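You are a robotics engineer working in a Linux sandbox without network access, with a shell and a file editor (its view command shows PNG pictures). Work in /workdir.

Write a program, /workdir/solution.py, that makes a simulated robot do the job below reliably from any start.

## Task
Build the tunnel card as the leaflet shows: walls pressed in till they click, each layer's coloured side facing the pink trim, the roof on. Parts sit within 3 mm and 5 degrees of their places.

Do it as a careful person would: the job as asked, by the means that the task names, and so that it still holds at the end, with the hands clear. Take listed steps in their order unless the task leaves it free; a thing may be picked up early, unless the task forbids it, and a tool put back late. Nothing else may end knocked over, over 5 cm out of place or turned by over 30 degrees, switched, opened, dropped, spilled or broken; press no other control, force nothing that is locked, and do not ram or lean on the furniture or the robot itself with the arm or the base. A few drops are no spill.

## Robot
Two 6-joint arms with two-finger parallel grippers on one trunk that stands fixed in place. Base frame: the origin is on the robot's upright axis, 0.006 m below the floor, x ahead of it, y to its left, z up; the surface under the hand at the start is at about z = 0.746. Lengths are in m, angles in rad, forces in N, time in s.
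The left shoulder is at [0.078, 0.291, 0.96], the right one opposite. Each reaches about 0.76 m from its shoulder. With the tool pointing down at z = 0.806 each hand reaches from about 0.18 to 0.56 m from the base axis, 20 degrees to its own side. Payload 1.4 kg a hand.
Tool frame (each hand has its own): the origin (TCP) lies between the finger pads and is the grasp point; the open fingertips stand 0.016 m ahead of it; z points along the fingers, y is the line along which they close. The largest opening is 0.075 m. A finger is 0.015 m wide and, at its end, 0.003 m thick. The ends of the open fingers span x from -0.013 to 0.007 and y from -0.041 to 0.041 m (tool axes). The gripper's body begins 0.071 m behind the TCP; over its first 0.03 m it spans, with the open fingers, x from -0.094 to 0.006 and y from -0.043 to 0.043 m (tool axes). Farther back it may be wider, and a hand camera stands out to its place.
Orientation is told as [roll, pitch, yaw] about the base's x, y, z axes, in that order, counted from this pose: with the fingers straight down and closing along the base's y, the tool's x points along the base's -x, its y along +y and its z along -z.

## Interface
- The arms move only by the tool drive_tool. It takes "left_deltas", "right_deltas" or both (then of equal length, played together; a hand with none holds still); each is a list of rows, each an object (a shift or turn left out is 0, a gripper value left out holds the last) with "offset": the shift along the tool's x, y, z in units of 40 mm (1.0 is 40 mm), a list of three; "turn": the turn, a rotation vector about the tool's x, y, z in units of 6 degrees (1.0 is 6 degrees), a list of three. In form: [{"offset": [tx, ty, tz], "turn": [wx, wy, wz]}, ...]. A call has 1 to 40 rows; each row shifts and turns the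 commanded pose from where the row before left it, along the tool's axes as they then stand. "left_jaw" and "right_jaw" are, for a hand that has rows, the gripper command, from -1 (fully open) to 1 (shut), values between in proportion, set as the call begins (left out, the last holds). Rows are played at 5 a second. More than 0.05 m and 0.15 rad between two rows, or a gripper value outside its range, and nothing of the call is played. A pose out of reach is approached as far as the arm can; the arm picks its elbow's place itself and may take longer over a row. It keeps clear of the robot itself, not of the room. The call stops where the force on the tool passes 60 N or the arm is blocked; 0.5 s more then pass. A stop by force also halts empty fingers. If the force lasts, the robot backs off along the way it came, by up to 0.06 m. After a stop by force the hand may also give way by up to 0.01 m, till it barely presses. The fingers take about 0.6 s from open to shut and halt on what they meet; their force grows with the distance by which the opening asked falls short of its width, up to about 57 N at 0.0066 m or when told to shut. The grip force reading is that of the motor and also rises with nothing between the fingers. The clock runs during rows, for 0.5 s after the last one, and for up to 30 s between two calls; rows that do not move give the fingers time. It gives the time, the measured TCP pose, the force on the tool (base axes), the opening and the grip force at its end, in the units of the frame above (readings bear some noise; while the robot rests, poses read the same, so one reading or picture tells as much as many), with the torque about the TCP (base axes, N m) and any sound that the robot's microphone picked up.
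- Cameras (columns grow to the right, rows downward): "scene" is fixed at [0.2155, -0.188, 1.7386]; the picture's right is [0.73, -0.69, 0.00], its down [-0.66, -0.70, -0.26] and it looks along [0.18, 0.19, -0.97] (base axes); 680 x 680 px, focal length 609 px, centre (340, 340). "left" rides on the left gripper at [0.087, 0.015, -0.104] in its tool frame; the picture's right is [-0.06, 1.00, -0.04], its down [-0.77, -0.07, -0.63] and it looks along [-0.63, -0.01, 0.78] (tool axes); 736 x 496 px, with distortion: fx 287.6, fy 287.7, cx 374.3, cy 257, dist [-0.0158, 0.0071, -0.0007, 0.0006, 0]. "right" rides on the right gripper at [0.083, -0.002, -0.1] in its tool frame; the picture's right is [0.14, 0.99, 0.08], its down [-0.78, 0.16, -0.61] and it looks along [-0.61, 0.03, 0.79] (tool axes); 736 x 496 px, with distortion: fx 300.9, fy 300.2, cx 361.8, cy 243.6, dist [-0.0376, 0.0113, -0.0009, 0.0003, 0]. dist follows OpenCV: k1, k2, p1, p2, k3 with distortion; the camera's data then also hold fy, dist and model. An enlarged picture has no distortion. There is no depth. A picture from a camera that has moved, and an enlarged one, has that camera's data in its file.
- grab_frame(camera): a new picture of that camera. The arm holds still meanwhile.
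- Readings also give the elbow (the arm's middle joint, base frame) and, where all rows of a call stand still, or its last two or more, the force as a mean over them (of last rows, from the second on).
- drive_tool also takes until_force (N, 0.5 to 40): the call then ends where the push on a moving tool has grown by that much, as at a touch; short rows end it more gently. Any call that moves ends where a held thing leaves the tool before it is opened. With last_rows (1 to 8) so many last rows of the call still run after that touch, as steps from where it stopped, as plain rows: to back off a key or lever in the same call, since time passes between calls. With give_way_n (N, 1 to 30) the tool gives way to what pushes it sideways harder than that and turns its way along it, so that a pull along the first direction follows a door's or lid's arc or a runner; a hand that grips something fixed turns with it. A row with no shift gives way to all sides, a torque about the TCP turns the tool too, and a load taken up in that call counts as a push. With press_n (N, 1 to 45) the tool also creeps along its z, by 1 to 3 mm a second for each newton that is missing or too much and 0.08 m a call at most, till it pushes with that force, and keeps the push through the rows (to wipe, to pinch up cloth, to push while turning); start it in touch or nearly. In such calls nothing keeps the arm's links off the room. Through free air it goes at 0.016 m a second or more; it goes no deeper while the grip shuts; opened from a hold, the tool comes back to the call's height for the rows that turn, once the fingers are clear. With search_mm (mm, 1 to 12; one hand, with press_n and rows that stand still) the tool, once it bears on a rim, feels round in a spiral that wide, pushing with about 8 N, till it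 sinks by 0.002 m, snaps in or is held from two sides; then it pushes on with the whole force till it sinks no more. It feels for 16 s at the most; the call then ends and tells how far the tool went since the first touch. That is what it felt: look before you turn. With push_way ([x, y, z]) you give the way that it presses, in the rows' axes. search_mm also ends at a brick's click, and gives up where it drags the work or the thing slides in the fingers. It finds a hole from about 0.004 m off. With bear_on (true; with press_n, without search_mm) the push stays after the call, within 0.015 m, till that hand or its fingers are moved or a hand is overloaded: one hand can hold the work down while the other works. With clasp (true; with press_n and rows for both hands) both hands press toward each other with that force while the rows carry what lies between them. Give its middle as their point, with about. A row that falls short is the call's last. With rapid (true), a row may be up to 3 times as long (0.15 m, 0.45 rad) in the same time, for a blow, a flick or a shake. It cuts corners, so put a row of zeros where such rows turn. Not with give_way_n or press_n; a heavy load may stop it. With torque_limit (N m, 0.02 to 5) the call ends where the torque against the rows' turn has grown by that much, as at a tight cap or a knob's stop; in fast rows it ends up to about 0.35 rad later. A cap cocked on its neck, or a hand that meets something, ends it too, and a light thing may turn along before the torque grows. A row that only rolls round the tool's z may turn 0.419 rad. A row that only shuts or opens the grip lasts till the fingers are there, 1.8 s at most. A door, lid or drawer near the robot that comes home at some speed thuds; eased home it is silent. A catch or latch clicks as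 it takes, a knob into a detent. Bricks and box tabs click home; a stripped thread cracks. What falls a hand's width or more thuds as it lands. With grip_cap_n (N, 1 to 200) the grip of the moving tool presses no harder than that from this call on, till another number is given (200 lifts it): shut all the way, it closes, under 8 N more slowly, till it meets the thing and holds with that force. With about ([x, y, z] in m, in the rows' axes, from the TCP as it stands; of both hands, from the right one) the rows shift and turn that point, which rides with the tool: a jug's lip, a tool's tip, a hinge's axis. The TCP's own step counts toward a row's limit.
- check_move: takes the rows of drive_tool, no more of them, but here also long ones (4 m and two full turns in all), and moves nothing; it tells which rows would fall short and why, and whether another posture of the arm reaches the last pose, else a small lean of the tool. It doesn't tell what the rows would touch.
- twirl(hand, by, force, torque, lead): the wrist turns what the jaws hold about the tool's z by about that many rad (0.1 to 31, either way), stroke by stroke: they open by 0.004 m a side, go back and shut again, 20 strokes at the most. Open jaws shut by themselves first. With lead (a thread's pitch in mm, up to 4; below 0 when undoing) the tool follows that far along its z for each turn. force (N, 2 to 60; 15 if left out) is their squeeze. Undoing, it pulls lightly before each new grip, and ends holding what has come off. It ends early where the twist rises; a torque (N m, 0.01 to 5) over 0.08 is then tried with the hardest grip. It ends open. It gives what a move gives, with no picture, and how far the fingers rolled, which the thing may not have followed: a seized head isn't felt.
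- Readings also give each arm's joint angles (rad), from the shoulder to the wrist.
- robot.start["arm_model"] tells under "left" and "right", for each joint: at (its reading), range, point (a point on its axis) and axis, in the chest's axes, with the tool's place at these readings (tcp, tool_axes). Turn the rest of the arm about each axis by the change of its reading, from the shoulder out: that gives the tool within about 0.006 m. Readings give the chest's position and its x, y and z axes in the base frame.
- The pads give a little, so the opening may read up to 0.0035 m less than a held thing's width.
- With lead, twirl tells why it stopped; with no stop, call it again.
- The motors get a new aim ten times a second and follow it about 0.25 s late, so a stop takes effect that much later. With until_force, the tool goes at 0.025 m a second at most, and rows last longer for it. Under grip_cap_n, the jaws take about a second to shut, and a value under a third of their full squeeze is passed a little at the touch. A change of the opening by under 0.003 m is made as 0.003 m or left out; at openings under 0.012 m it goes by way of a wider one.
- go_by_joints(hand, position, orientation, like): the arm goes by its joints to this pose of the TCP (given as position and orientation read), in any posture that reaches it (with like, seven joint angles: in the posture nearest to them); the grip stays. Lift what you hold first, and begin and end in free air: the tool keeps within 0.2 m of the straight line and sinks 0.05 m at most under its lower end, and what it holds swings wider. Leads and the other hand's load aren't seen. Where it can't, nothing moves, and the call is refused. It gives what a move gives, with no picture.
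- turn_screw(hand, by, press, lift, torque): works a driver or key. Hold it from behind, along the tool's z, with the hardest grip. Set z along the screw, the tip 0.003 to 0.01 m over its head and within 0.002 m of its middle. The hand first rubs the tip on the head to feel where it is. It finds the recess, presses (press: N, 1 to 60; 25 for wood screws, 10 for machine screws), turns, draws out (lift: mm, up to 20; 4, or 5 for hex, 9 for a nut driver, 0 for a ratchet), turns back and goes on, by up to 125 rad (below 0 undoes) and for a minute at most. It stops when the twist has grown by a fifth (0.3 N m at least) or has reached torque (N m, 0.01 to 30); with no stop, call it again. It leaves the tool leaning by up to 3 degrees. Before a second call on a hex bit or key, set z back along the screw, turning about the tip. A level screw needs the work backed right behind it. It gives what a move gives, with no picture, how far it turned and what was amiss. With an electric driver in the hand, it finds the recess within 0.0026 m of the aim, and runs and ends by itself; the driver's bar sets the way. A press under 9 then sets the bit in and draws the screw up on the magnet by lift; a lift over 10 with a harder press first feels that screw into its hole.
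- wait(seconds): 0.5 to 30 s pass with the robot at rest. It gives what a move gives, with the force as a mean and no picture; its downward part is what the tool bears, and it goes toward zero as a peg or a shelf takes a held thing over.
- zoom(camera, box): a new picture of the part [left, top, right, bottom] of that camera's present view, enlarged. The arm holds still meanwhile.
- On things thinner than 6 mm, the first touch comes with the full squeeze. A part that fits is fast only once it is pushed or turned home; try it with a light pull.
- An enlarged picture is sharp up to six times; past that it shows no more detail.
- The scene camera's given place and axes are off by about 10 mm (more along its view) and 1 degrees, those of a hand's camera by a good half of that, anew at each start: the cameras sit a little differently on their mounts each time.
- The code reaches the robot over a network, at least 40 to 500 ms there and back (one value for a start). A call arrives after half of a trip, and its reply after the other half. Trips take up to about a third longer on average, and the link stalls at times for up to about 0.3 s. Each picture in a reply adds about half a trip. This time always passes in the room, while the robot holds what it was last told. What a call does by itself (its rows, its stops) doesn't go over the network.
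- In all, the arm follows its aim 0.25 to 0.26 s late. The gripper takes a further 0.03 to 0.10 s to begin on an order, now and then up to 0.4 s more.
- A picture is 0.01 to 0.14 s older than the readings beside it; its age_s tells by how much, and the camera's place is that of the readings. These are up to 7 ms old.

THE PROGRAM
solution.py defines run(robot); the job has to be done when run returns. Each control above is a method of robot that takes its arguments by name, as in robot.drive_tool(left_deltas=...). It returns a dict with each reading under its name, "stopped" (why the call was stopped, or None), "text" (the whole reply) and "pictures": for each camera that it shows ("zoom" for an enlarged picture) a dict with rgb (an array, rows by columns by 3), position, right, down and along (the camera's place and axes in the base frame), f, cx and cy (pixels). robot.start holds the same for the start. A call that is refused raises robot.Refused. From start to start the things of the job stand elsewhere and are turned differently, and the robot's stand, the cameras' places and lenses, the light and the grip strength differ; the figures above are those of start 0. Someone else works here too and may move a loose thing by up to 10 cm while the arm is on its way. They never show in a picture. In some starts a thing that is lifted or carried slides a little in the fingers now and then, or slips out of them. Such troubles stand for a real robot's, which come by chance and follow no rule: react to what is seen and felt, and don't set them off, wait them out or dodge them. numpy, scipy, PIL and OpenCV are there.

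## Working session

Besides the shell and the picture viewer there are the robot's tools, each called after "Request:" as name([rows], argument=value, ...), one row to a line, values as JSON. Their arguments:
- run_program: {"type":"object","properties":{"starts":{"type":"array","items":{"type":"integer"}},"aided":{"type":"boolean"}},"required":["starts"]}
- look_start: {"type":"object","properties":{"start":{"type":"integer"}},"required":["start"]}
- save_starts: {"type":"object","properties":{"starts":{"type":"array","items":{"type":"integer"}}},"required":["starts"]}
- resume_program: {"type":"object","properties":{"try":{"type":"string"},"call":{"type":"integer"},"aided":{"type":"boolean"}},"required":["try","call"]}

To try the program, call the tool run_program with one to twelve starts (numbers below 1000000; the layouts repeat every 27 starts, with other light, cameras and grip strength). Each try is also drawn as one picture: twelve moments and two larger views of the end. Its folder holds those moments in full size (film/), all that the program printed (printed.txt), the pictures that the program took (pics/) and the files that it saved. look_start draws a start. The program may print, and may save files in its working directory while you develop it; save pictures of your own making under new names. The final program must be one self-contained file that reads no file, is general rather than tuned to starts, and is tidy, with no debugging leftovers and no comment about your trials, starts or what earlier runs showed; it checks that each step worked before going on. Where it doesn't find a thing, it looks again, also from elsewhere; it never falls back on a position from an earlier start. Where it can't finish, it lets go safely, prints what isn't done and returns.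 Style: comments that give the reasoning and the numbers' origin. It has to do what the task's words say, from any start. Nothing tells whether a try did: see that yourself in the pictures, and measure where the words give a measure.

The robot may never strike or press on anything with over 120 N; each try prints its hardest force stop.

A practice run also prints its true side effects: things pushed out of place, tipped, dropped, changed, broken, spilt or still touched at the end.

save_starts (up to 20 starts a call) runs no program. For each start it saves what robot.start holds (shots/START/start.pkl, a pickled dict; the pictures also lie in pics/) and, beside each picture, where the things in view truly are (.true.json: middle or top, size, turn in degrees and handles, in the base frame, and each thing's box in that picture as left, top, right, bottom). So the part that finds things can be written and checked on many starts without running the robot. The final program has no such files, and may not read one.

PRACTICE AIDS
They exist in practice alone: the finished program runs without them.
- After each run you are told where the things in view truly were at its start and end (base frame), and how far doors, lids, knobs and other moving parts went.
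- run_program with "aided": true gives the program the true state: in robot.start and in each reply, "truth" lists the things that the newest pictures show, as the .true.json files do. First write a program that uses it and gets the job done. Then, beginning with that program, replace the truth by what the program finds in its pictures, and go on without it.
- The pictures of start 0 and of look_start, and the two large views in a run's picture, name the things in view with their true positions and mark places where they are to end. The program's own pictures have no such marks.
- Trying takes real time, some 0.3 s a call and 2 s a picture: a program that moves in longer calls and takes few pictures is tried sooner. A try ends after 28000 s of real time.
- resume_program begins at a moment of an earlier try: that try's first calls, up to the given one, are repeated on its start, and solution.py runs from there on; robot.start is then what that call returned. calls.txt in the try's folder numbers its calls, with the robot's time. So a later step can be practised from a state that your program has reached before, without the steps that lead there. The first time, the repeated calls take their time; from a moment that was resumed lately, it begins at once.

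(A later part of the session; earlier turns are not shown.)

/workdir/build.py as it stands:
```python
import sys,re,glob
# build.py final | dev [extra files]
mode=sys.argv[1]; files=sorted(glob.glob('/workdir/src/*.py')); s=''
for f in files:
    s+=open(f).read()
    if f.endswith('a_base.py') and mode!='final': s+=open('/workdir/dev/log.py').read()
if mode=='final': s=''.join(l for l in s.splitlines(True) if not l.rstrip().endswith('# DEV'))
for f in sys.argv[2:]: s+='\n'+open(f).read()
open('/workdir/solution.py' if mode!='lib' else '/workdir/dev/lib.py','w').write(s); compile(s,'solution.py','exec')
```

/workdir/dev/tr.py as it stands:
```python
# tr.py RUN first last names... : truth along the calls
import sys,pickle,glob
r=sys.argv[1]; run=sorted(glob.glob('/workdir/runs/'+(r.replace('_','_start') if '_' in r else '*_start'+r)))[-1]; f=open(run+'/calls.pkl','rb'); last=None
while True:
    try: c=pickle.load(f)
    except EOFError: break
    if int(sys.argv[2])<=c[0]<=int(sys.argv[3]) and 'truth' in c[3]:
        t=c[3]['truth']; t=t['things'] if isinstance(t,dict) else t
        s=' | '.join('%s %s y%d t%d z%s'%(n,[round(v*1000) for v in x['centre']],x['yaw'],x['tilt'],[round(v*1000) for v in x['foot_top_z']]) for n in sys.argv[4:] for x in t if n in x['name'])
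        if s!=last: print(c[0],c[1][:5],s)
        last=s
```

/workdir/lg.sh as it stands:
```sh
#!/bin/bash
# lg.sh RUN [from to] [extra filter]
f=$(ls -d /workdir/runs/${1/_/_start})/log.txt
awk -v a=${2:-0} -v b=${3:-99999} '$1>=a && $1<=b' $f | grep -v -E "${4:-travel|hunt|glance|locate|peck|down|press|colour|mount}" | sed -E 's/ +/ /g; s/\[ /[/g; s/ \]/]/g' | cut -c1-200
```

```bash
cd /workdir; ./lg.sh 018_9 334 357 "travel|peck" | cut -c1-130 | head -24;  ./lg.sh 018_14 205 236 "peck|down" | cut -c1-130; cd dev; python3 tr.py 018_14 200 240 base purple;  python3 snap.py 018_9 | tr -d "'" | grep -o "([0-9]*, no tunnel"; python3 snap.py 018_14 | tr -d "'" | grep -o "([0-9]*, no tunnel"
```

```text
335 561s glance left 0.908 [0.25 -0.02 -1.43 -0.14 0.29 0.15] 0.97
336 561s glance right 0.761 [-2.91 -1.67 -3.24 0.33 -0.65 0.31] 0.97
336 561s locate tunnel [0.82] [0.19 -0.61 0.42 -0.08 -0.14 -0.2] [-0.28 0.17 0.42 -0.08 -0.14 0.06]
336 561s locate roof [0.92] [15.44 -5.25 136.34 -0.62 0.11 -1.36] [-0.21 1.91 -0.19 -0.07 0.03 0.04]
336 561s watch roof 0.92 [5.46 -4.69 27.07 -0.48 0.14 -1.12] slid [-0.25 1.96 -0.22 -0.08 0. 0.06] base [0.48 -0.79 -0.12]
339 565s locate tunnel [0.52 0.53 0.53] [0.41 -0.68 0.04 0.02 -0.13 -0.14] [-0.06 0.11 0.04 0.02 -0.13 -0.02]
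339 565s hunt tunnel 0.348 0.538 [0.46 -0.69 0.04 0.02 -0.16 -0.14]
339 565s hunt tunnel 0.2 0.222 [-3.2 -1.47 0.92 0.17 0.47 5.62]
339 565s hunt tunnel 0.176 0.208 [6.67 -3.19 -0.3 0.1 -0.61 -5.76]
339 565s hunt tunnel 0.167 0.187 [9.7 -1.07 0.44 0.15 -0.24 11.82]
339 565s TROUBLE the base is not to be seen
344 589s glance left 0.914 [-0.37 -0.84 0.75 0.01 -0.12 0.06] 0.97
345 589s glance right 0.911 [1.87 2.85 -0.96 0.4 -0.51 -0.35] 0.97
345 589s locate tunnel [0.89] [0.87 -1.01 -0.22 0.02 0.04 0.13] [0.39 -0.21 -0.22 0.02 0.04 0.25]
345 589s locate roof [0.89] [8.43 -0.9 141.26 -0.24 -0.7 -0.14] [-0.24 0.12 -0.1 -0.03 0.03 0.19]
345 589s watch roof 0.891 [-2.53 0.15 32.38 -0.25 -0.77 -0.35] slid [-0. 0.03 -0.02 0. 0.02 0.01] base [0.67 -0.81 -0.13]
348 592s locate tunnel [0.5 0.5 0.5] [0.71 -0.79 -0.17 0.01 0.01 -0.06] [0.04 0.02 -0.17 0.01 0.01 0.07]
348 592s hunt tunnel 0.295 0.51 [0.71 -0.8 -0.18 0. 0.01 -0.06]
348 592s hunt tunnel 0.19 0.206 [-5.94 1.26 0.78 0.01 0.6 5.9]
348 592s hunt tunnel 0.179 0.224 [6.49 -1.55 -0.05 -0.14 0.1 -5.51]
348 592s hunt tunnel 0.159 0.223 [9.86 4.86 -0.67 -0.39 -0.21 -12.05]
348 592s TROUBLE the base is not to be seen
353 616s glance left 0.886 [0.1 -0.35 -0.43 -0.05 0.27 0.04] 0.97
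354 616s glance right 0.932 [1.12 0.93 0.99 0.36 -0.73 -0.05] 0.97
226 315s locate tunnel [0.85] [3.71 -1.05 -0.13 -0.01 -0. -0.84] [0.21 -0.03 -0.13 -0.01 -0. -0.18]
226 315s locate purple layer [0.77] [25.52 -2.4 101.47 -0.46 -0.94 -0.11] [-0.28 -0.57 0.75 -0.46 -0.32 0.68]
226 315s watch purple layer 0.776 [1.8 -0.54 -7.24 -0.39 -0.88 0.68] slid [-0.4 0.21 1.06 -0.42 -0.29 0.58] base [3.27 -0.9 -0.94]
230 319s locate tunnel [0.25 0.26 0.26] [3.54 -0.91 -0.12 0.02 0.07 -1.15] [0.27 -0. -0.12 0.01 0.07 -0.22]
230 319s hunt tunnel 0.231 0.265 [3.19 -1.62 0.06 -0.29 0.39 -1.06]
230 319s hunt tunnel 0.21 0.143 [-36.97 -81.59 -0.64 0.56 -0.26 22.68]
230 319s hunt tunnel 0.206 0.179 [-28.24 -86.2 -0.52 0.07 0.07 29.22]
230 319s hunt tunnel 0.204 0.198 [-2.05 -2.67 -0.51 -0.52 -0.21 -7.]
230 319s TROUBLE the base is not to be seen
231 327s travel left 24 0 [-267.14 403.38 260.26]
232 330s travel right 24 0 [23.02 -32.87 215.05]
233 332s travel left 24 0 [-35.12 72.62 216.89]
235 335s glance left 0.848 [0.93 0.64 -0.19 -0.07 -0.16 0.06] 0.959
236 335s wide 0.396
236 335s glance right 0.502 [-27.55 16.27 -104.83 -4.62 1.03 1.57] 0.959
236 335s locate tunnel [0.31 0.37 0.38] [9.42 -5.73 0.06 0.02 0.03 -1.41] [6.23 -4.73 0.06 0.02 0.03 -0.47]
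236 335s hunt tunnel 0.258 0.352 [8.68 -18.01 1.36 -0.39 0.28 -1.37]
236 335s hunt tunnel 0.231 0.354 [38.48 -65.31 -0.44 0.04 1.68 -19.41]
236 335s hunt tunnel 0.224 0.295 [4.04 -15.68 0.47 -1.39 -0.61 4.75]
236 335s hunt tunnel 0.224 0.344 [5.52 -4.11 0.27 -0.46 -1.32 -7.56]
236 335s TROUBLE the base is not to be seen
200 drive base [528, -82, 749] y-90 t0 z[743, 755] | purple [546, -84, 882] y-90 t0 z[828, 936]
201 drive base [528, -82, 749] y-90 t0 z[743, 755] | purple [545, -84, 885] y-90 t0 z[831, 939]
202 drive base [528, -82, 749] y-90 t0 z[743, 755] | purple [544, -84, 886] y-90 t1 z[832, 940]
205 drive base [528, -82, 749] y-90 t0 z[743, 755] | purple [544, -84, 887] y-90 t0 z[833, 941]
206 drive base [528, -82, 749] y-90 t0 z[743, 755] | purple [545, -84, 888] y-90 t0 z[834, 942]
207 drive base [528, -82, 749] y-90 t0 z[743, 755] | purple [546, -84, 888] y-90 t0 z[834, 942]
208 drive base [528, -82, 749] y-90 t0 z[743, 755] | purple [546, -84, 888] y-90 t0 z[835, 942]
209 drive base [528, -82, 749] y-90 t0 z[743, 755] | purple [547, -83, 888] y-90 t1 z[834, 942]
210 drive base [528, -82, 749] y-90 t0 z[743, 755] | purple [545, -83, 886] y-90 t0 z[832, 940]
211 drive base [528, -82, 749] y-90 t0 z[743, 755] | purple [545, -83, 884] y-90 t0 z[830, 938]
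212 drive base [528, -82, 749] y-90 t0 z[743, 755] | purple [546, -83, 889] y-90 t0 z[835, 942]
213 drive base [528, -82, 749] y-90 t0 z[743, 755] | purple [545, -83, 888] y-90 t0 z[835, 942]
214 drive base [528, -82, 749] y-90 t0 z[743, 755] | purple [545, -83, 888] y-90 t0 z[834, 942]
215 drive base [528, -82, 749] y-90 t0 z[743, 755] | purple [544, -83, 885] y-91 t0 z[831, 939]
217 drive base [528, -82, 749] y-90 t0 z[743, 755] | purple [545, -82, 886] y-91 t0 z[833, 940]
218 drive base [528, -82, 749] y-90 t0 z[743, 755] | purple [546, -83, 884] y-91 t0 z[830, 937]
220 drive base [528, -82, 749] y-90 t0 z[743, 755] | purple [545, -83, 883] y-91 t0 z[830, 937]
221 drive base [528, -82, 749] y-90 t0 z[743, 755] | purple [545, -83, 881] y-91 t0 z[828, 935]
222 drive base [528, -82, 749] y-90 t0 z[743, 755] | purple [545, -83, 880] y-91 t0 z[827, 934]
223 drive base [528, -82, 749] y-91 t0 z[743, 755] | purple [545, -83, 879] y-91 t3 z[826, 933]
224 drive base [528, -82, 749] y-91 t0 z[743, 755] | purple [545, -83, 876] y-90 t1 z[822, 930]
227 drive base [526, -86, 752] y-93 t2 z[743, 761] | purple [543, -83, 881] y-91 t2 z[828, 935]
228 drive base [525, -90, 755] y-94 t5 z[743, 767] | purple [541, -83, 887] y-91 t2 z[833, 940]
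231 drive base [524, -92, 757] y-95 t6 z[743, 770] | purple [539, -83, 889] y-90 t3 z[835, 942]
232 drive base [524, -92, 756] y-95 t6 z[743, 770] | purple [539, -83, 889] y-90 t2 z[835, 942]
233 drive base [527, -105, 766] y-96 t13 z[743, 789] | purple [543, -83, 904] y-91 t2 z[850, 958]
234 drive base [528, -105, 766] y-95 t13 z[743, 788] | purple [543, -83, 904] y-91 t2 z[850, 958]
237 drive base [528, -103, 764] y-95 t11 z[743, 784] | purple [543, -84, 901] y-91 t0 z[847, 955]
239 drive base [527, -105, 765] y-96 t13 z[743, 787] | purple [543, -84, 903] y-91 t1 z[850, 957]
240 drive base [528, -105, 765] y-95 t13 z[743, 787] | purple [543, -84, 903] y-91 t1 z[850, 957]
(44, no tunnel
(46, no tunnel
(27, no tunnel
(28, no tunnel
(29, no tunnel
```

```bash
cd /workdir; ./lg.sh 018_14 186 226 "locate|glance|travel" | cut -c1-110 | cut -d' ' -f1,3-; cd dev; python3 snap.py 018_14 26 27
```

```text
186 peck 1.5 [0.49 0.59 3.83 0.33 -0.19 -0.03] [-3.0, 0.9, 0.0]
187 peck -0.1 [-1. -0.06 3.05 0.23 0.3 -0.02] [-7.3, 1.3, 0.4]
188 peck -0.1 [0.26 0.5 3.68 0.12 -0.02 0.15] [-7.7, 1.6, -0.5]
189 peck -1.7 [0.43 0.58 2.81 0.1 0.05 0.03] [-3.1, 0.9, 0.5]
190 peck -3.3 [-1.03 -0.43 0.49 0.04 0.36 0.08] [-6.4, 1.0, 0.1]
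193 peck 3.8 [-0.71 0.1 4.85 0.11 0.04 0.22] [-2.0, 0.4, -0.9]
194 peck 2.2 [0.86 -0.16 0.93 0.21 0.03 -0.22] [8.7, -1.7, -0.8]
195 peck 2.2 [-0.11 -0. 1.06 -0.04 0.12 -0.01] [2.1, -0.1, -2.1]
196 peck 0.6 [-0.01 -0.47 0.56 -0. -0.02 0.01] [6.9, -0.7, -1.3]
197 peck -1.0 [0.44 -0.07 -1.03 0.07 -0.36 0.02] [0.3, 0.2, -0.9]
198 peck -2.6 [0.95 0.52 -1.57 0.12 -0.6 0.07] [6.7, -0.4, 2.5]
199 peck -4.2 [0.92 0.1 -2.07 0.05 -0.26 0.06] [-8.6, 1.3, -0.5]
200 peck -5.8 [1.46 -0.26 -2.24 0.08 -0.36 0.13] [-0.7, -0.3, 2.5]
204 watch purple layer 0.895 [-0.83 -1.51 2.97 0.01 0.55 -0.04] slid [-0.42 -0.39 0.26 -0.02 0.39 0.07] b
205 peck 3.0 [-1.32 -0.85 3.68 0.01 0.3 0.04] [7.5, -2.0, -0.2]
206 peck 3.0 [-0.51 -0.17 4.67 0.05 0.08 0.02] [0.5, -0.4, -0.2]
207 peck 1.4 [-0.09 -0.24 4.78 0.07 0. 0.04] [-4.3, -0.1, -0.7]
208 peck -0.2 [0.43 -0.02 4.36 0.16 -0.12 -0.05] [-3.6, -0.5, 1.1]
209 peck -1.8 [1.6 0.5 3.89 0.1 -0.35 0.1] [-1.0, -1.6, 1.0]
210 peck -1.8 [-0.21 0.16 2.3 0.08 -0.02 0.15] [4.0, -0.9, 1.0]
211 peck -3.4 [-0.32 0.06 0.49 0.08 -0.06 0.05] [-7.7, 0.7, -1.5]
214 peck 3.6 [-0.16 -0.39 4.46 0.08 -0.06 0.38] [5.9, -0.8, 0.2]
215 peck 2.0 [-0.94 -0.12 1.92 0.13 0.15 0.07] [8.1, -1.2, -0.2]
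216 peck 2.0 [-0.94 -0.12 1.92 0.13 0.15 0.07] [8.4, -1.2, -1.0]
217 peck 2.0 [-0.08 0.71 3.03 0.14 0.12 0.08] [-2.3, -0.4, -2.1]
218 peck 0.4 [0.19 0.23 0.77 0.01 0.1 -0.31] [7.6, -1.2, -0.6]
219 peck -1.2 [0.16 0.41 0.35 -0.07 -0.03 -0.06] [0.3, -0.2, -0.6]
220 peck -2.8 [0.15 -0.03 -0.47 -0.03 0.02 -0.18] [3.2, 0.5, 0.6]
221 peck -4.4 [-0.14 0.41 -2.73 -0.14 -0.02 -0.12] [3.2, -0.3, 0.1]
222 peck -6.0 [-0.41 0.31 -3.89 -0.13 -0.04 -0.17] [-0.3, -1.2, 1.3]
223 peck -7.6 [-0.41 0.19 -5.15 -0.14 -0.02 -0.23] [2.0, -1.1, 0.3]
224 peck -9.2 [1.38 -0.22 -8.59 0.01 -0.55 0.08] [7.4, -1.0, 1.8]
226 watch purple layer 0.776 [1.8 -0.54 -7.24 -0.39 -0.88 0.68] slid [-0.4 0.21 1.06 -0.42 -0.29 0.58] ba
```

View /workdir/m.png

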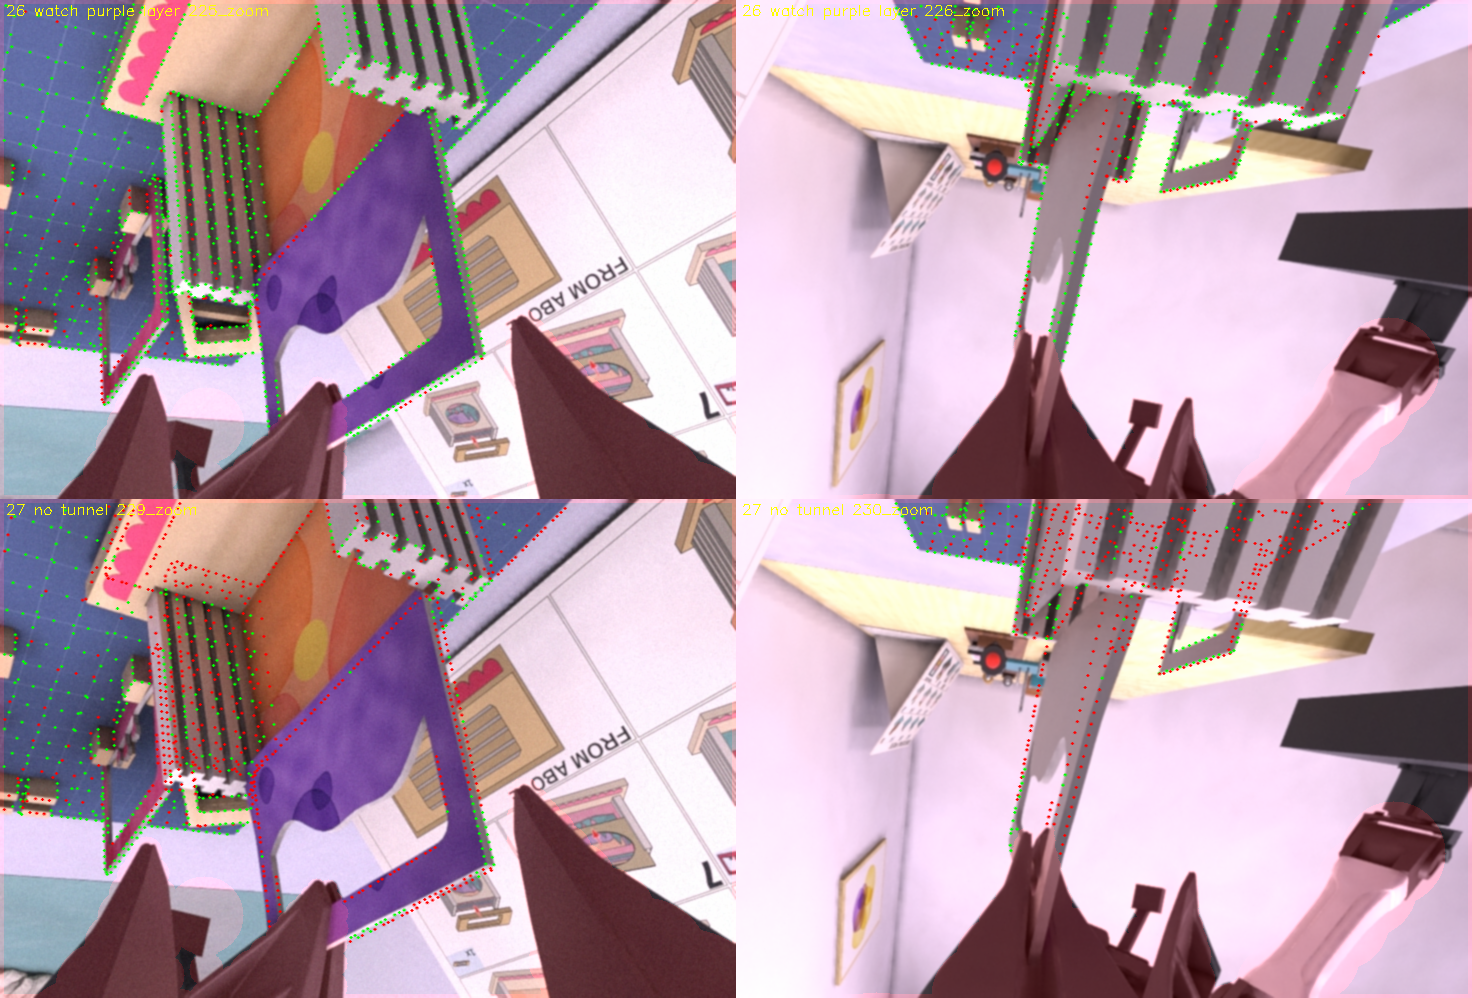

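```bash
cd /workdir && wc -l src/*.py && cat src/a_base.py src/b_shapes.py | head -330
```

```text
   70 src/a_base.py
   45 src/b_shapes.py
  112 src/c_kit.py
  310 src/d_vision.py
  190 src/e_arm.py
  222 src/f_cell.py
  141 src/g_find.py
  129 src/h_plan.py
  294 src/i_job.py
 1513 total
from collections import namedtuple
from functools import lru_cache
from itertools import permutations, product

import cv2
import numpy as np
from scipy.linalg import block_diag
from scipy.spatial.distance import cdist
from scipy.spatial.transform import Rotation

DEG = np.pi / 180


# ---------------------------------------------------------------------------------------------
# Poses are 4 x 4 matrices. A "step" is six numbers: a shift and a rotation vector.
# ---------------------------------------------------------------------------------------------

def pose(place=(0, 0, 0), turn=(0, 0, 0)):
    """The pose with this origin, turned by a rotation vector or matrix."""
    T = np.eye(4)
    T[:3, :3] = turn if np.ndim(turn) == 2 else cv2.Rodrigues(np.array(turn, float))[0]
    T[:3, 3] = place
    return T


def inverse(T):
    return pose(-T[:3, :3].T @ T[:3, 3], T[:3, :3].T)


def stepped(T, step):
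    """T after a step that is given in its own axes."""
    return T @ pose(step[:3], step[3:])


def step_between(A, B):
    D = inverse(A) @ B
    return np.r_[D[:3, 3], Rotation.from_matrix(D[:3, :3]).as_rotvec()]


def motion(frame, point):
    """The matrix that turns a small step of a frame into shift and turn of a point riding on it."""
    R = frame[:3, :3]
    return np.block([[R, np.cross(R.T, point - frame[:3, 3]).T], [np.zeros((3, 3)), R]])


def between(A, B, pace):
    """Poses on the straight way from A to B, B included; 4 mrad count as one millimetre."""
    step = step_between(A, B)
    count = int(max(np.linalg.norm(step[:3]), 250 * np.linalg.norm(step[3:])) / pace) + 1
    return [stepped(A, step * (i + 1) / count) for i in range(count)]


def scaled(T, factor):
    return pose(T[:3, 3] * factor, T[:3, :3])


def shifted(T, by):
    return pose(T[:3, 3] + by, T[:3, :3])


def turned(T, by):
    return pose(T[:3, 3], pose(turn=by)[:3, :3] @ T[:3, :3])


def carry(T, points):
    return np.asarray(points) @ T[:3, :3].T + T[:3, 3]


def unit(v):
    return v / np.maximum(np.linalg.norm(v, axis=-1, keepdims=True), 1e-12)


class Shape:
    """A rigid part as its sharp edges (to match with pictures) and boxes (what it hides)."""

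    def __init__(self):
        self.edges, self.boxes = [], []

    def edge(self, a, b, side_a, side_b, line=False):
        """An edge with the normals of the two faces that meet in it; or a printed thin line.
        The last column is, for one of many parallel edges, how far along x the next one lies."""
        self.edges.append(np.r_[a, b, side_a, side_b, line, 0])

    def prism(self, outline, low, high, axis=2, ends=(0, 1), sides=True):
        """Edges of an outline (anticlockwise round material) drawn out along an axis."""
        def lift(p, h):
            return np.roll([p[0], p[1], h], axis + 1)
        outline = np.array(outline, float)
        run = unit(np.roll(outline, -1, 0) - outline)
        out = [lift((d[1], -d[0]), 0) for d in run]
        for i, (p, q) in enumerate(zip(outline, np.roll(outline, -1, 0))):
            for end in ends:
                h = (low, high)[end]
                self.edge(lift(p, h), lift(q, h), out[i], lift((0, 0), 2 * end - 1))
            if sides and out[i] @ out[i - 1] < 0.75:
                self.edge(lift(p, low), lift(p, high), out[i], out[i - 1])

    def box(self, x, y, dx, dy, low, high):
        self.boxes.append([x - dx / 2, y - dy / 2, low, x + dx / 2, y + dy / 2, high])

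    def done(self):
        self.edges, self.boxes = np.array(self.edges), np.array(self.boxes)
        # Points on the edges of the box round it, to keep it clear of things when it is carried.
        self.low, self.high = self.edges[:, :3].min(0), self.edges[:, :3].max(0)
        marks = [np.linspace(a, b, int((b - a) / 8) + 2) for a, b in zip(self.low, self.high)]
        grid = np.stack(np.meshgrid(*marks), -1).reshape(-1, 3)
        self.hull = grid[((grid == self.low) | (grid == self.high)).sum(1) >= 2]
        return self


def oblong(x, y, dx, dy):
    return np.array([[-1, -1], [1, -1], [1, 1], [-1, 1]]) * [dx / 2, dy / 2] + [x, y]


UP = np.array([0.0, 0.0, 1.0])
```

```bash
cd /workdir && cat src/c_kit.py src/e_arm.py
```

```text
# ---------------------------------------------------------------------------------------------
# The kit, as measured in close-up pictures. Board axes: the origin is the middle of the blue
# top, x points away from the pink trim, y to the robot's left, z up. Kits differ in size but
# not in proportion, so lengths on the board are in the kit's own millimetres (a grid square
# is 20); how long these are is found from the arms' motion.
# ---------------------------------------------------------------------------------------------

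BASE_TOP, SLOT_FLOOR, SLOT_X, SLOT_Y = 12, 4, 10, 63      # slots of 51 x 13 for walls of 50 x 12
WALL_HEIGHT, GROOVE_PITCH = 105, 9.8                      # grooves 3.9 wide for layers 3 thick
LAYER_WIDTH, LAYER_HEIGHT = 121, 90
ROOF_POCKET = 6                                           # how far the roof sinks over the walls
# The leaflet's order, from the rearmost groove forward: name, window and the colour of the band
# along the top of the front (red, green, blue).
LAYERS = [("orange", None, (183, 115, 93)), ("purple", "frame", (90, 66, 136)),
          ("teal", "frame", (32, 94, 99)), ("pink", "frame", (154, 62, 101)),
          ("cream", "oval", (152, 147, 143))]
LAYER_STANDS = [(-85, 190), (0, 190), (90, 190), (-80, -190), (5, -190)]
WALL_STANDS = [(20, 315), (-40, -315)]
ROOF_STAND = (95, -220, 8)
TABLE = -8


def board_shape():
    """The board with its grid and the stands for the parts."""
    s = Shape()
    s.prism(oblong(0, 0, 299.4, 719.6), TABLE, 0, ends=(1,), sides=False)
    for x in range(-140, 141, 20):
        s.edge((x, -350, 0), (x, 350, 0), UP, UP, line=True)
    for y in range(-350, 351, 20):
        s.edge((-140, y, 0), (140, y, 0), UP, UP, line=True)
    blocks = [(*c, 10, 20) for stand in LAYER_STANDS for c in oblong(*stand, 14, 76)]
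    blocks += [(*c, 20, 10) for stand in WALL_STANDS for c in oblong(*stand, 27, 23)]
    for block in blocks:
        s.prism(oblong(*block), 0, 17.6, ends=(1,))
        s.box(*block, 0, 18)
    for y in (-40, 40):
        s.box(ROOF_STAND[0], ROOF_STAND[1] + y, 60, 8, 0, 8)
    return s.done()


def base_shape():
    """A plate with two slots; as it is laid out, its axes are those of the board."""
    s = Shape()
    s.prism(oblong(2, 0, 84, 156), 0, BASE_TOP)
    s.edge((-23.7, -70, BASE_TOP), (-23.7, 70, BASE_TOP), UP, UP)      # the trim's straight side
    s.box(2, 0, 84, 156, 0, SLOT_FLOOR)
    for piece in ((2, 0, 84, 113), (2, 73.75, 84, 8.5), (2, -73.75, 84, 8.5),
                  (-27.75, 0, 24.5, 156), (39.75, 0, 8.5, 156)):
        s.box(*piece, 0, BASE_TOP)
    for y in (-SLOT_Y, SLOT_Y):
        for top in (SLOT_FLOOR, BASE_TOP):
            s.prism(oblong(SLOT_X, y, 51, 13)[::-1], 0, top, ends=(1,), sides=False)
    return s.done()


def wall_shape():
    """Five grooves in either face; the origin is in the middle of its foot."""
    s = Shape()
    face = [(-25, -6)]
    for x in np.arange(-2, 3) * GROOVE_PITCH:
        face += [(x - 1.93, -6), (x - 1.93, -2), (x + 1.93, -2), (x + 1.93, -6)]
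    face = np.array(face + [(25, -6)])
    s.prism(np.r_[face, -face], 0, WALL_HEIGHT)
    for edge in s.edges:
        edge[13] = 3.9 * (edge[2] != edge[5] and abs(edge[0]) < 24)
    s.box(0, 0, 50, 4, 0, WALL_HEIGHT)
    for a, b in zip(face[0::4, 0], face[1::4, 0]):
        s.box((a + b) / 2, 0, b - a, 12, 0, WALL_HEIGHT)
    return s.done()


def layer_shape(window):
    """The coloured side faces -x; the origin is in the middle of its foot."""
    s = Shape()
    y, z = LAYER_WIDTH / 2, LAYER_HEIGHT
    s.prism([(2.5 - y, 0), (y - 2.5, 0), (y, 2.5), (y, z), (-y, z), (-y, 2.5)], -1.47, 1.47, axis=0)
    s.box(0, 0, 2.94, LAYER_WIDTH, 0, z)
    if window == "oval":
        t = -np.arange(32) * np.pi / 16
        s.prism(np.c_[47 * np.cos(t), 46 + 32 * np.sin(t)], -1.47, 1.47, axis=0)
    if window == "frame":
        for x in (-1.47, 1.47):
            for a, b in (((-44, 77), (44, 77)), ((-50.5, 50), (-50.5, 70)), ((50.5, 50), (50.5, 70))):
                s.edge((x, *a), (x, *b), (x, 0, 0), (x, 0, 0))
    return s.done()


def roof_shape():
    """A frame round a window; the origin is in the middle of its underside."""
    s = Shape()
    s.prism(oblong(0, 0, 59, 150), 0, 12)
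    window = np.array([(20.8, 47), (20.8, -47), (17.8, -50), (-17.8, -50)])
    s.prism(np.r_[window, -window], 0, 12, sides=False)
    for side in (-1, 1):
        s.box(side * 25.15, 0, 8.7, 150, 0, 12)
        s.box(0, side * 62.5, 59, 25, 0, 12)
    return s.done()


def finger_shape(opening):
    """The fingers' outline as their own camera sees it (tool axes, true millimetres)."""
    s = Shape()
    outline = np.array([(5.8, 22.8, -47.8), (5.6, 21.5, -44), (5.7, 8.6, -13.5), (5.5, 7.5, -10.3),
                        (5.5, 2.9, 15.5), (6, 1.8, 16.2), (4.7, 0, 16.5), (-5.2, 0, 16.5),
                        (-16.2, 0, 4.7), (-26.1, 0.6, -6.3), (-50, 2.1, -33)])
    for side in (-1, 1):
        line = (outline + [0, opening / 2, 0]) * [1, side, 1]
        for a, b in zip(line, line[1:]):
            s.edge(a, b, (1, 0, 0), (1, 0, 0))
    return s.done()


# ---------------------------------------------------------------------------------------------
# The arms. Their readings are off by degrees, so each picture of the board from a hand is also
# used to learn where that arm truly is for given readings.
# ---------------------------------------------------------------------------------------------

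class Trouble(Exception):
    """A step did not work; the state of things has to be looked at anew."""


# The chain of robot.start["arm_model"], with the upper arm upright, the forearm level and the
# tool pointing down (mm, in the arm's own plane).
SQUARE = np.array([0, 0, 90, 90, 90, 0]) * DEG
PIVOTS = np.array([(60, 0, 919), (80, 0, 960), (80, 0, 1224), (325, 0, 1284), (325, 0, 1210),
                   (325, 0, 1175)], float)
TOOL_DOWN = np.diag([-1.0, 1.0, -1.0])
UPPER_ARM, FOREARM, FOREARM_RISE = 264, np.hypot(245, 60), np.arctan2(60, 245)
# Rough places and masses (kg) of the links, and the sag (rad per N m) that their weight causes.
LINKS = np.array([(80, 0, 1090, 1.4), (210, 0, 1270, 1), (345, 0, 1240, 0.45),
                  (325, 0, 1190, 0.35), (325, 0, 1130, 0.6)])
SAG = np.array([0, 1, 0.7, 8, 13, 0]) / 1000


@lru_cache(None)
def hand_balls(opening):
    """Balls (x, y, z, radius; tool axes, true mm) that fill out the fingers and the gripper."""
    balls = []
    for z in (15, 11, 7, 2, -4, -11, -20, -30, -40):
        r = np.interp(z, (-44, -12, 16), (21.5, 8, 2.8)) / 2
        back = np.interp(z, (-45, -35, -20, 16), (-94, -65, -43, -7))
        for x in np.linspace(back + r, 6 - r, int((6 - back) / (2 * r + 2)) + 1):
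            balls += [(x, side * (opening / 2 + r), z, r) for side in (-1, 1)]
    wide = max(43, opening / 2 + 24) - 13
    balls += [(x, y, -63, 15) for x in np.linspace(-81, -7, 5) for y in np.linspace(-wide, wide, 5)]
    return np.array(balls + [(-44, 0, z, 31) for z in (-95, -120, -145)] + [(-84, 0, -88, 17)])


class Arm:
    """One arm. Tool poses that go in and out are true poses in board axes."""

    def __init__(self, cell, name):
        self.cell, self.name = cell, name
        self.side = 1 if name == "left" else -1
        self.axes = np.array([(0, 0, -self.side), (0, 1, 0), (0, 1, 0), (0, 1, 0),
                              (self.side, 0, 0), (0, 0, self.side)], float)
        self.limits = np.delete(cell.robot.start["arm_model"][name]["range"], 2, 0)
        self.mount = inverse(self.reading()) @ camera_pose(cell.robot.start["pictures"][name])
        self.command = self.reading()   # the sum of all rows so far; the tool trails it
        # Learnt errors: of the arm's foot, the joints' zeros, their sag, and the tool.
        self.errors = np.zeros((4, 6))
        self.rest = np.zeros(6)         # what these leave unexplained in the latest picture
        self.held = self.grip = self.width = None       # a part, its pose in the hand, its width

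    # ----- geometry

    def chain(self, q):
        """The tool's pose (robot's base frame, mm) and each link's motion for joint angles."""
        T, links = pose((0, 300 * self.side, 0)), []
        for pivot, axis, angle in zip(PIVOTS, self.axes, q - SQUARE):
            R = cv2.Rodrigues(axis * angle)[0]
            T = T @ pose(pivot - R @ pivot, R)
            links.append(T)
        links = np.array(links)
        pivots = np.einsum("nij,nj->ni", links[:, :3, :3], PIVOTS) + links[:, :3, 3]
        axes = np.einsum("nij,nj->ni", links[:, :3, :3], self.axes)
        masses = np.einsum("nij,nj->ni", links[1:, :3, :3], LINKS[:, :3]) + links[1:, :3, 3]
        levers = masses[None] - pivots[:, None]
        turning = levers[..., 0] * axes[:, 1:2] - levers[..., 1] * axes[:, :1]
        loads = np.triu(turning, -1) @ LINKS[:, 3] * 9.81e-3
        return T @ pose((281, 0, 1043.7), TOOL_DOWN), pivots, axes, loads

    def solve(self, T):
        """Joint angles (elbow up) for a tool pose, and the millimetres of reach to spare."""
        wrist = carry(T, (-44, 0, -166.3)) - (60, 300 * self.side, 960)
        heading = np.arctan2(wrist[1], wrist[0])
        out = np.array([np.cos(heading), np.sin(heading), 0])
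        x, y, z = T[:3, :3].T
        lean, pitch = np.arcsin(z[1] * out[0] - z[0] * out[1]), np.arctan2(z @ out, -z[2])
        r, h = wrist @ out - 20 - 74 * np.sin(pitch), wrist[2] + 74 * np.cos(pitch)
        bend = (r * r + h * h - UPPER_ARM ** 2 - FOREARM ** 2) / (2 * UPPER_ARM * FOREARM)
        bend = np.arccos(np.clip(bend, -1, 1))
        lift = np.arctan2(r, h) - np.arctan2(FOREARM * np.sin(bend),
                                             UPPER_ARM + FOREARM * np.cos(bend))
        inward = -out * np.cos(pitch) - UP * np.sin(pitch)
        q = [-self.side * heading, lift, bend + FOREARM_RISE,
             np.pi - pitch - lift - bend - FOREARM_RISE, np.pi / 2 + self.side * lean,
             self.side * np.arctan2(y @ inward, x @ inward)]
        return np.array(q), UPPER_ARM + FOREARM - np.hypot(r, h)

    def reading(self):
        state = self.cell.state
        R = Rotation.from_euler("xyz", state[self.name + "_orientation"]).as_matrix()
        return pose(np.array(state[self.name + "_position"]) * 1000, R @ TOOL_DOWN)

    def opening(self):
        return self.cell.state[self.name + "_opening"] * 1000

    def sighted(self):
        return any(arm is self for arm, _, _ in self.cell.sightings)

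    def foot(self):
        """The robot's base frame as this arm has it, in board axes and true millimetres."""
        shoulder = pose((60, 300 * self.side, 960))
        return stepped(self.cell.stand @ shoulder, self.errors[0]) @ inverse(shoulder)

    def joint_errors(self, q):
        return self.errors[1] + (SAG + self.errors[2]) * self.chain(q)[3]

    def tool(self):
        """Where the tool is now."""
        q = self.solve(self.reading())[0]
        T = self.foot() @ self.chain(q + self.joint_errors(q))[0]
        return scaled(stepped(T, self.errors[3] + self.rest), 1 / self.cell.scale)

    def joints_for(self, T):
        """The joint readings at which the tool is at T, and how freely the arm gets there: the
        reach to spare in mm, where a joint 0.01 rad from its limit counts as 1.5 mm."""
        T = scaled(T, self.cell.scale) @ inverse(stepped(np.eye(4), self.errors[3] + self.rest))
        q, spare = self.solve(inverse(self.foot()) @ T)
        q = q - self.joint_errors(q - self.errors[1])
        return q, min(spare, 150 * np.r_[q - self.limits[:, 0], self.limits[:, 1] - q].min())

    def camera(self, T=None):
        return (self.tool() if T is None else T) @ scaled(self.mount, 1 / self.cell.scale)

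    def hand(self, T, opening):
        """Centres and radii of balls that fill out the hand and its camera with the tool at T."""
        housing = carry(self.mount, (0, 0, -13))
        stalk = np.linspace((-15, 0, housing[2]), housing, 7)
        hand = np.r_[hand_balls(round(opening)), np.c_[stalk, [7] * 6 + [19]]] / self.cell.scale
        return carry(T, hand[:, :3]), hand[:, 3]

    def balls(self, T=None, opening=None):
        """The same for the whole arm; as it stands now, unless told otherwise."""
        T = self.tool() if T is None else T
        centres, radii = self.hand(T, self.opening() if opening is None else opening)
        pivots = self.chain(self.joints_for(T)[0])[1]
        limbs = np.r_[np.linspace(*pivots[1:3], 6), np.linspace(*pivots[2:4], 7), pivots[4:5]]
        return (np.r_[centres, carry(self.foot(), limbs) / self.cell.scale],
                np.r_[radii, [45] * 13, 60])

    # ----- moving

    def drive(self, steps, opening=None, **options):
        if opening is not None:
            options[self.name + "_jaw"] = float(np.clip(1 - opening / 37.5, -1, 1))
        options[self.name + "_deltas"] = [{"offset": (step[:3] / 40).tolist(),
                                           "turn": (step[3:] / (6 * DEG)).tolist()} for step in steps]
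        stopped = self.cell.note(self.cell.robot.drive_tool(**options))["stopped"]
        if stopped:
            self.command = self.reading()
            raise Trouble(f"the {self.name} arm was {stopped}")
        for step in steps:
            self.command = stepped(self.command, step)

    def set_jaws(self, opening, **options):
        self.drive(np.zeros((4, 6)), opening, **options)

    def move(self, *poses, pace=30, nudge=False, opening=None):
        """Drive the tool through these poses, at so many mm a row; it ends about 2 mm off.
        A nudge adds the way from here to there to the command, and so keeps earlier corrections."""
        steps, at = [], self.reading() if nudge else self.command
        for A, B in zip((self.tool(), *poses), poses):
            for T in between(A, B, pace):
                for aim in between(at, self.chain(self.joints_for(T)[0])[0], 36):
                    steps.append(step_between(at, aim))
                    at = aim
        for first in range(0, len(steps), 39):
            self.drive(steps[first:first + 39] + [np.zeros(6)], opening)

    def settle(self, T, within=1.3):
        """The soft joints stop short or go too far, so what is left is driven again."""
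        for _ in range(4):
            step = step_between(self.tool(), T)
            if np.linalg.norm(step * [1, 1, 1, 60, 60, 60]) < within:
                return
            self.move(stepped(self.tool(), 0.8 * step), nudge=True)


def camera_pose(data):
    R = Rotation.from_matrix(np.c_[data["right"], data["down"], data["along"]]).as_matrix()
    return pose(np.array(data["position"]) * 1000, R)


def pointing(tilt, towards, flip=False):
    """Tool axes with the fingers tilted from straight down towards a compass direction (degrees
    from x). The camera trails below the fingers, or with flip it rides above them."""
    R = Rotation.from_euler("ZY", (towards, -tilt), degrees=True).as_matrix() @ TOOL_DOWN
    return R * [-1, -1, 1] if flip else R
```

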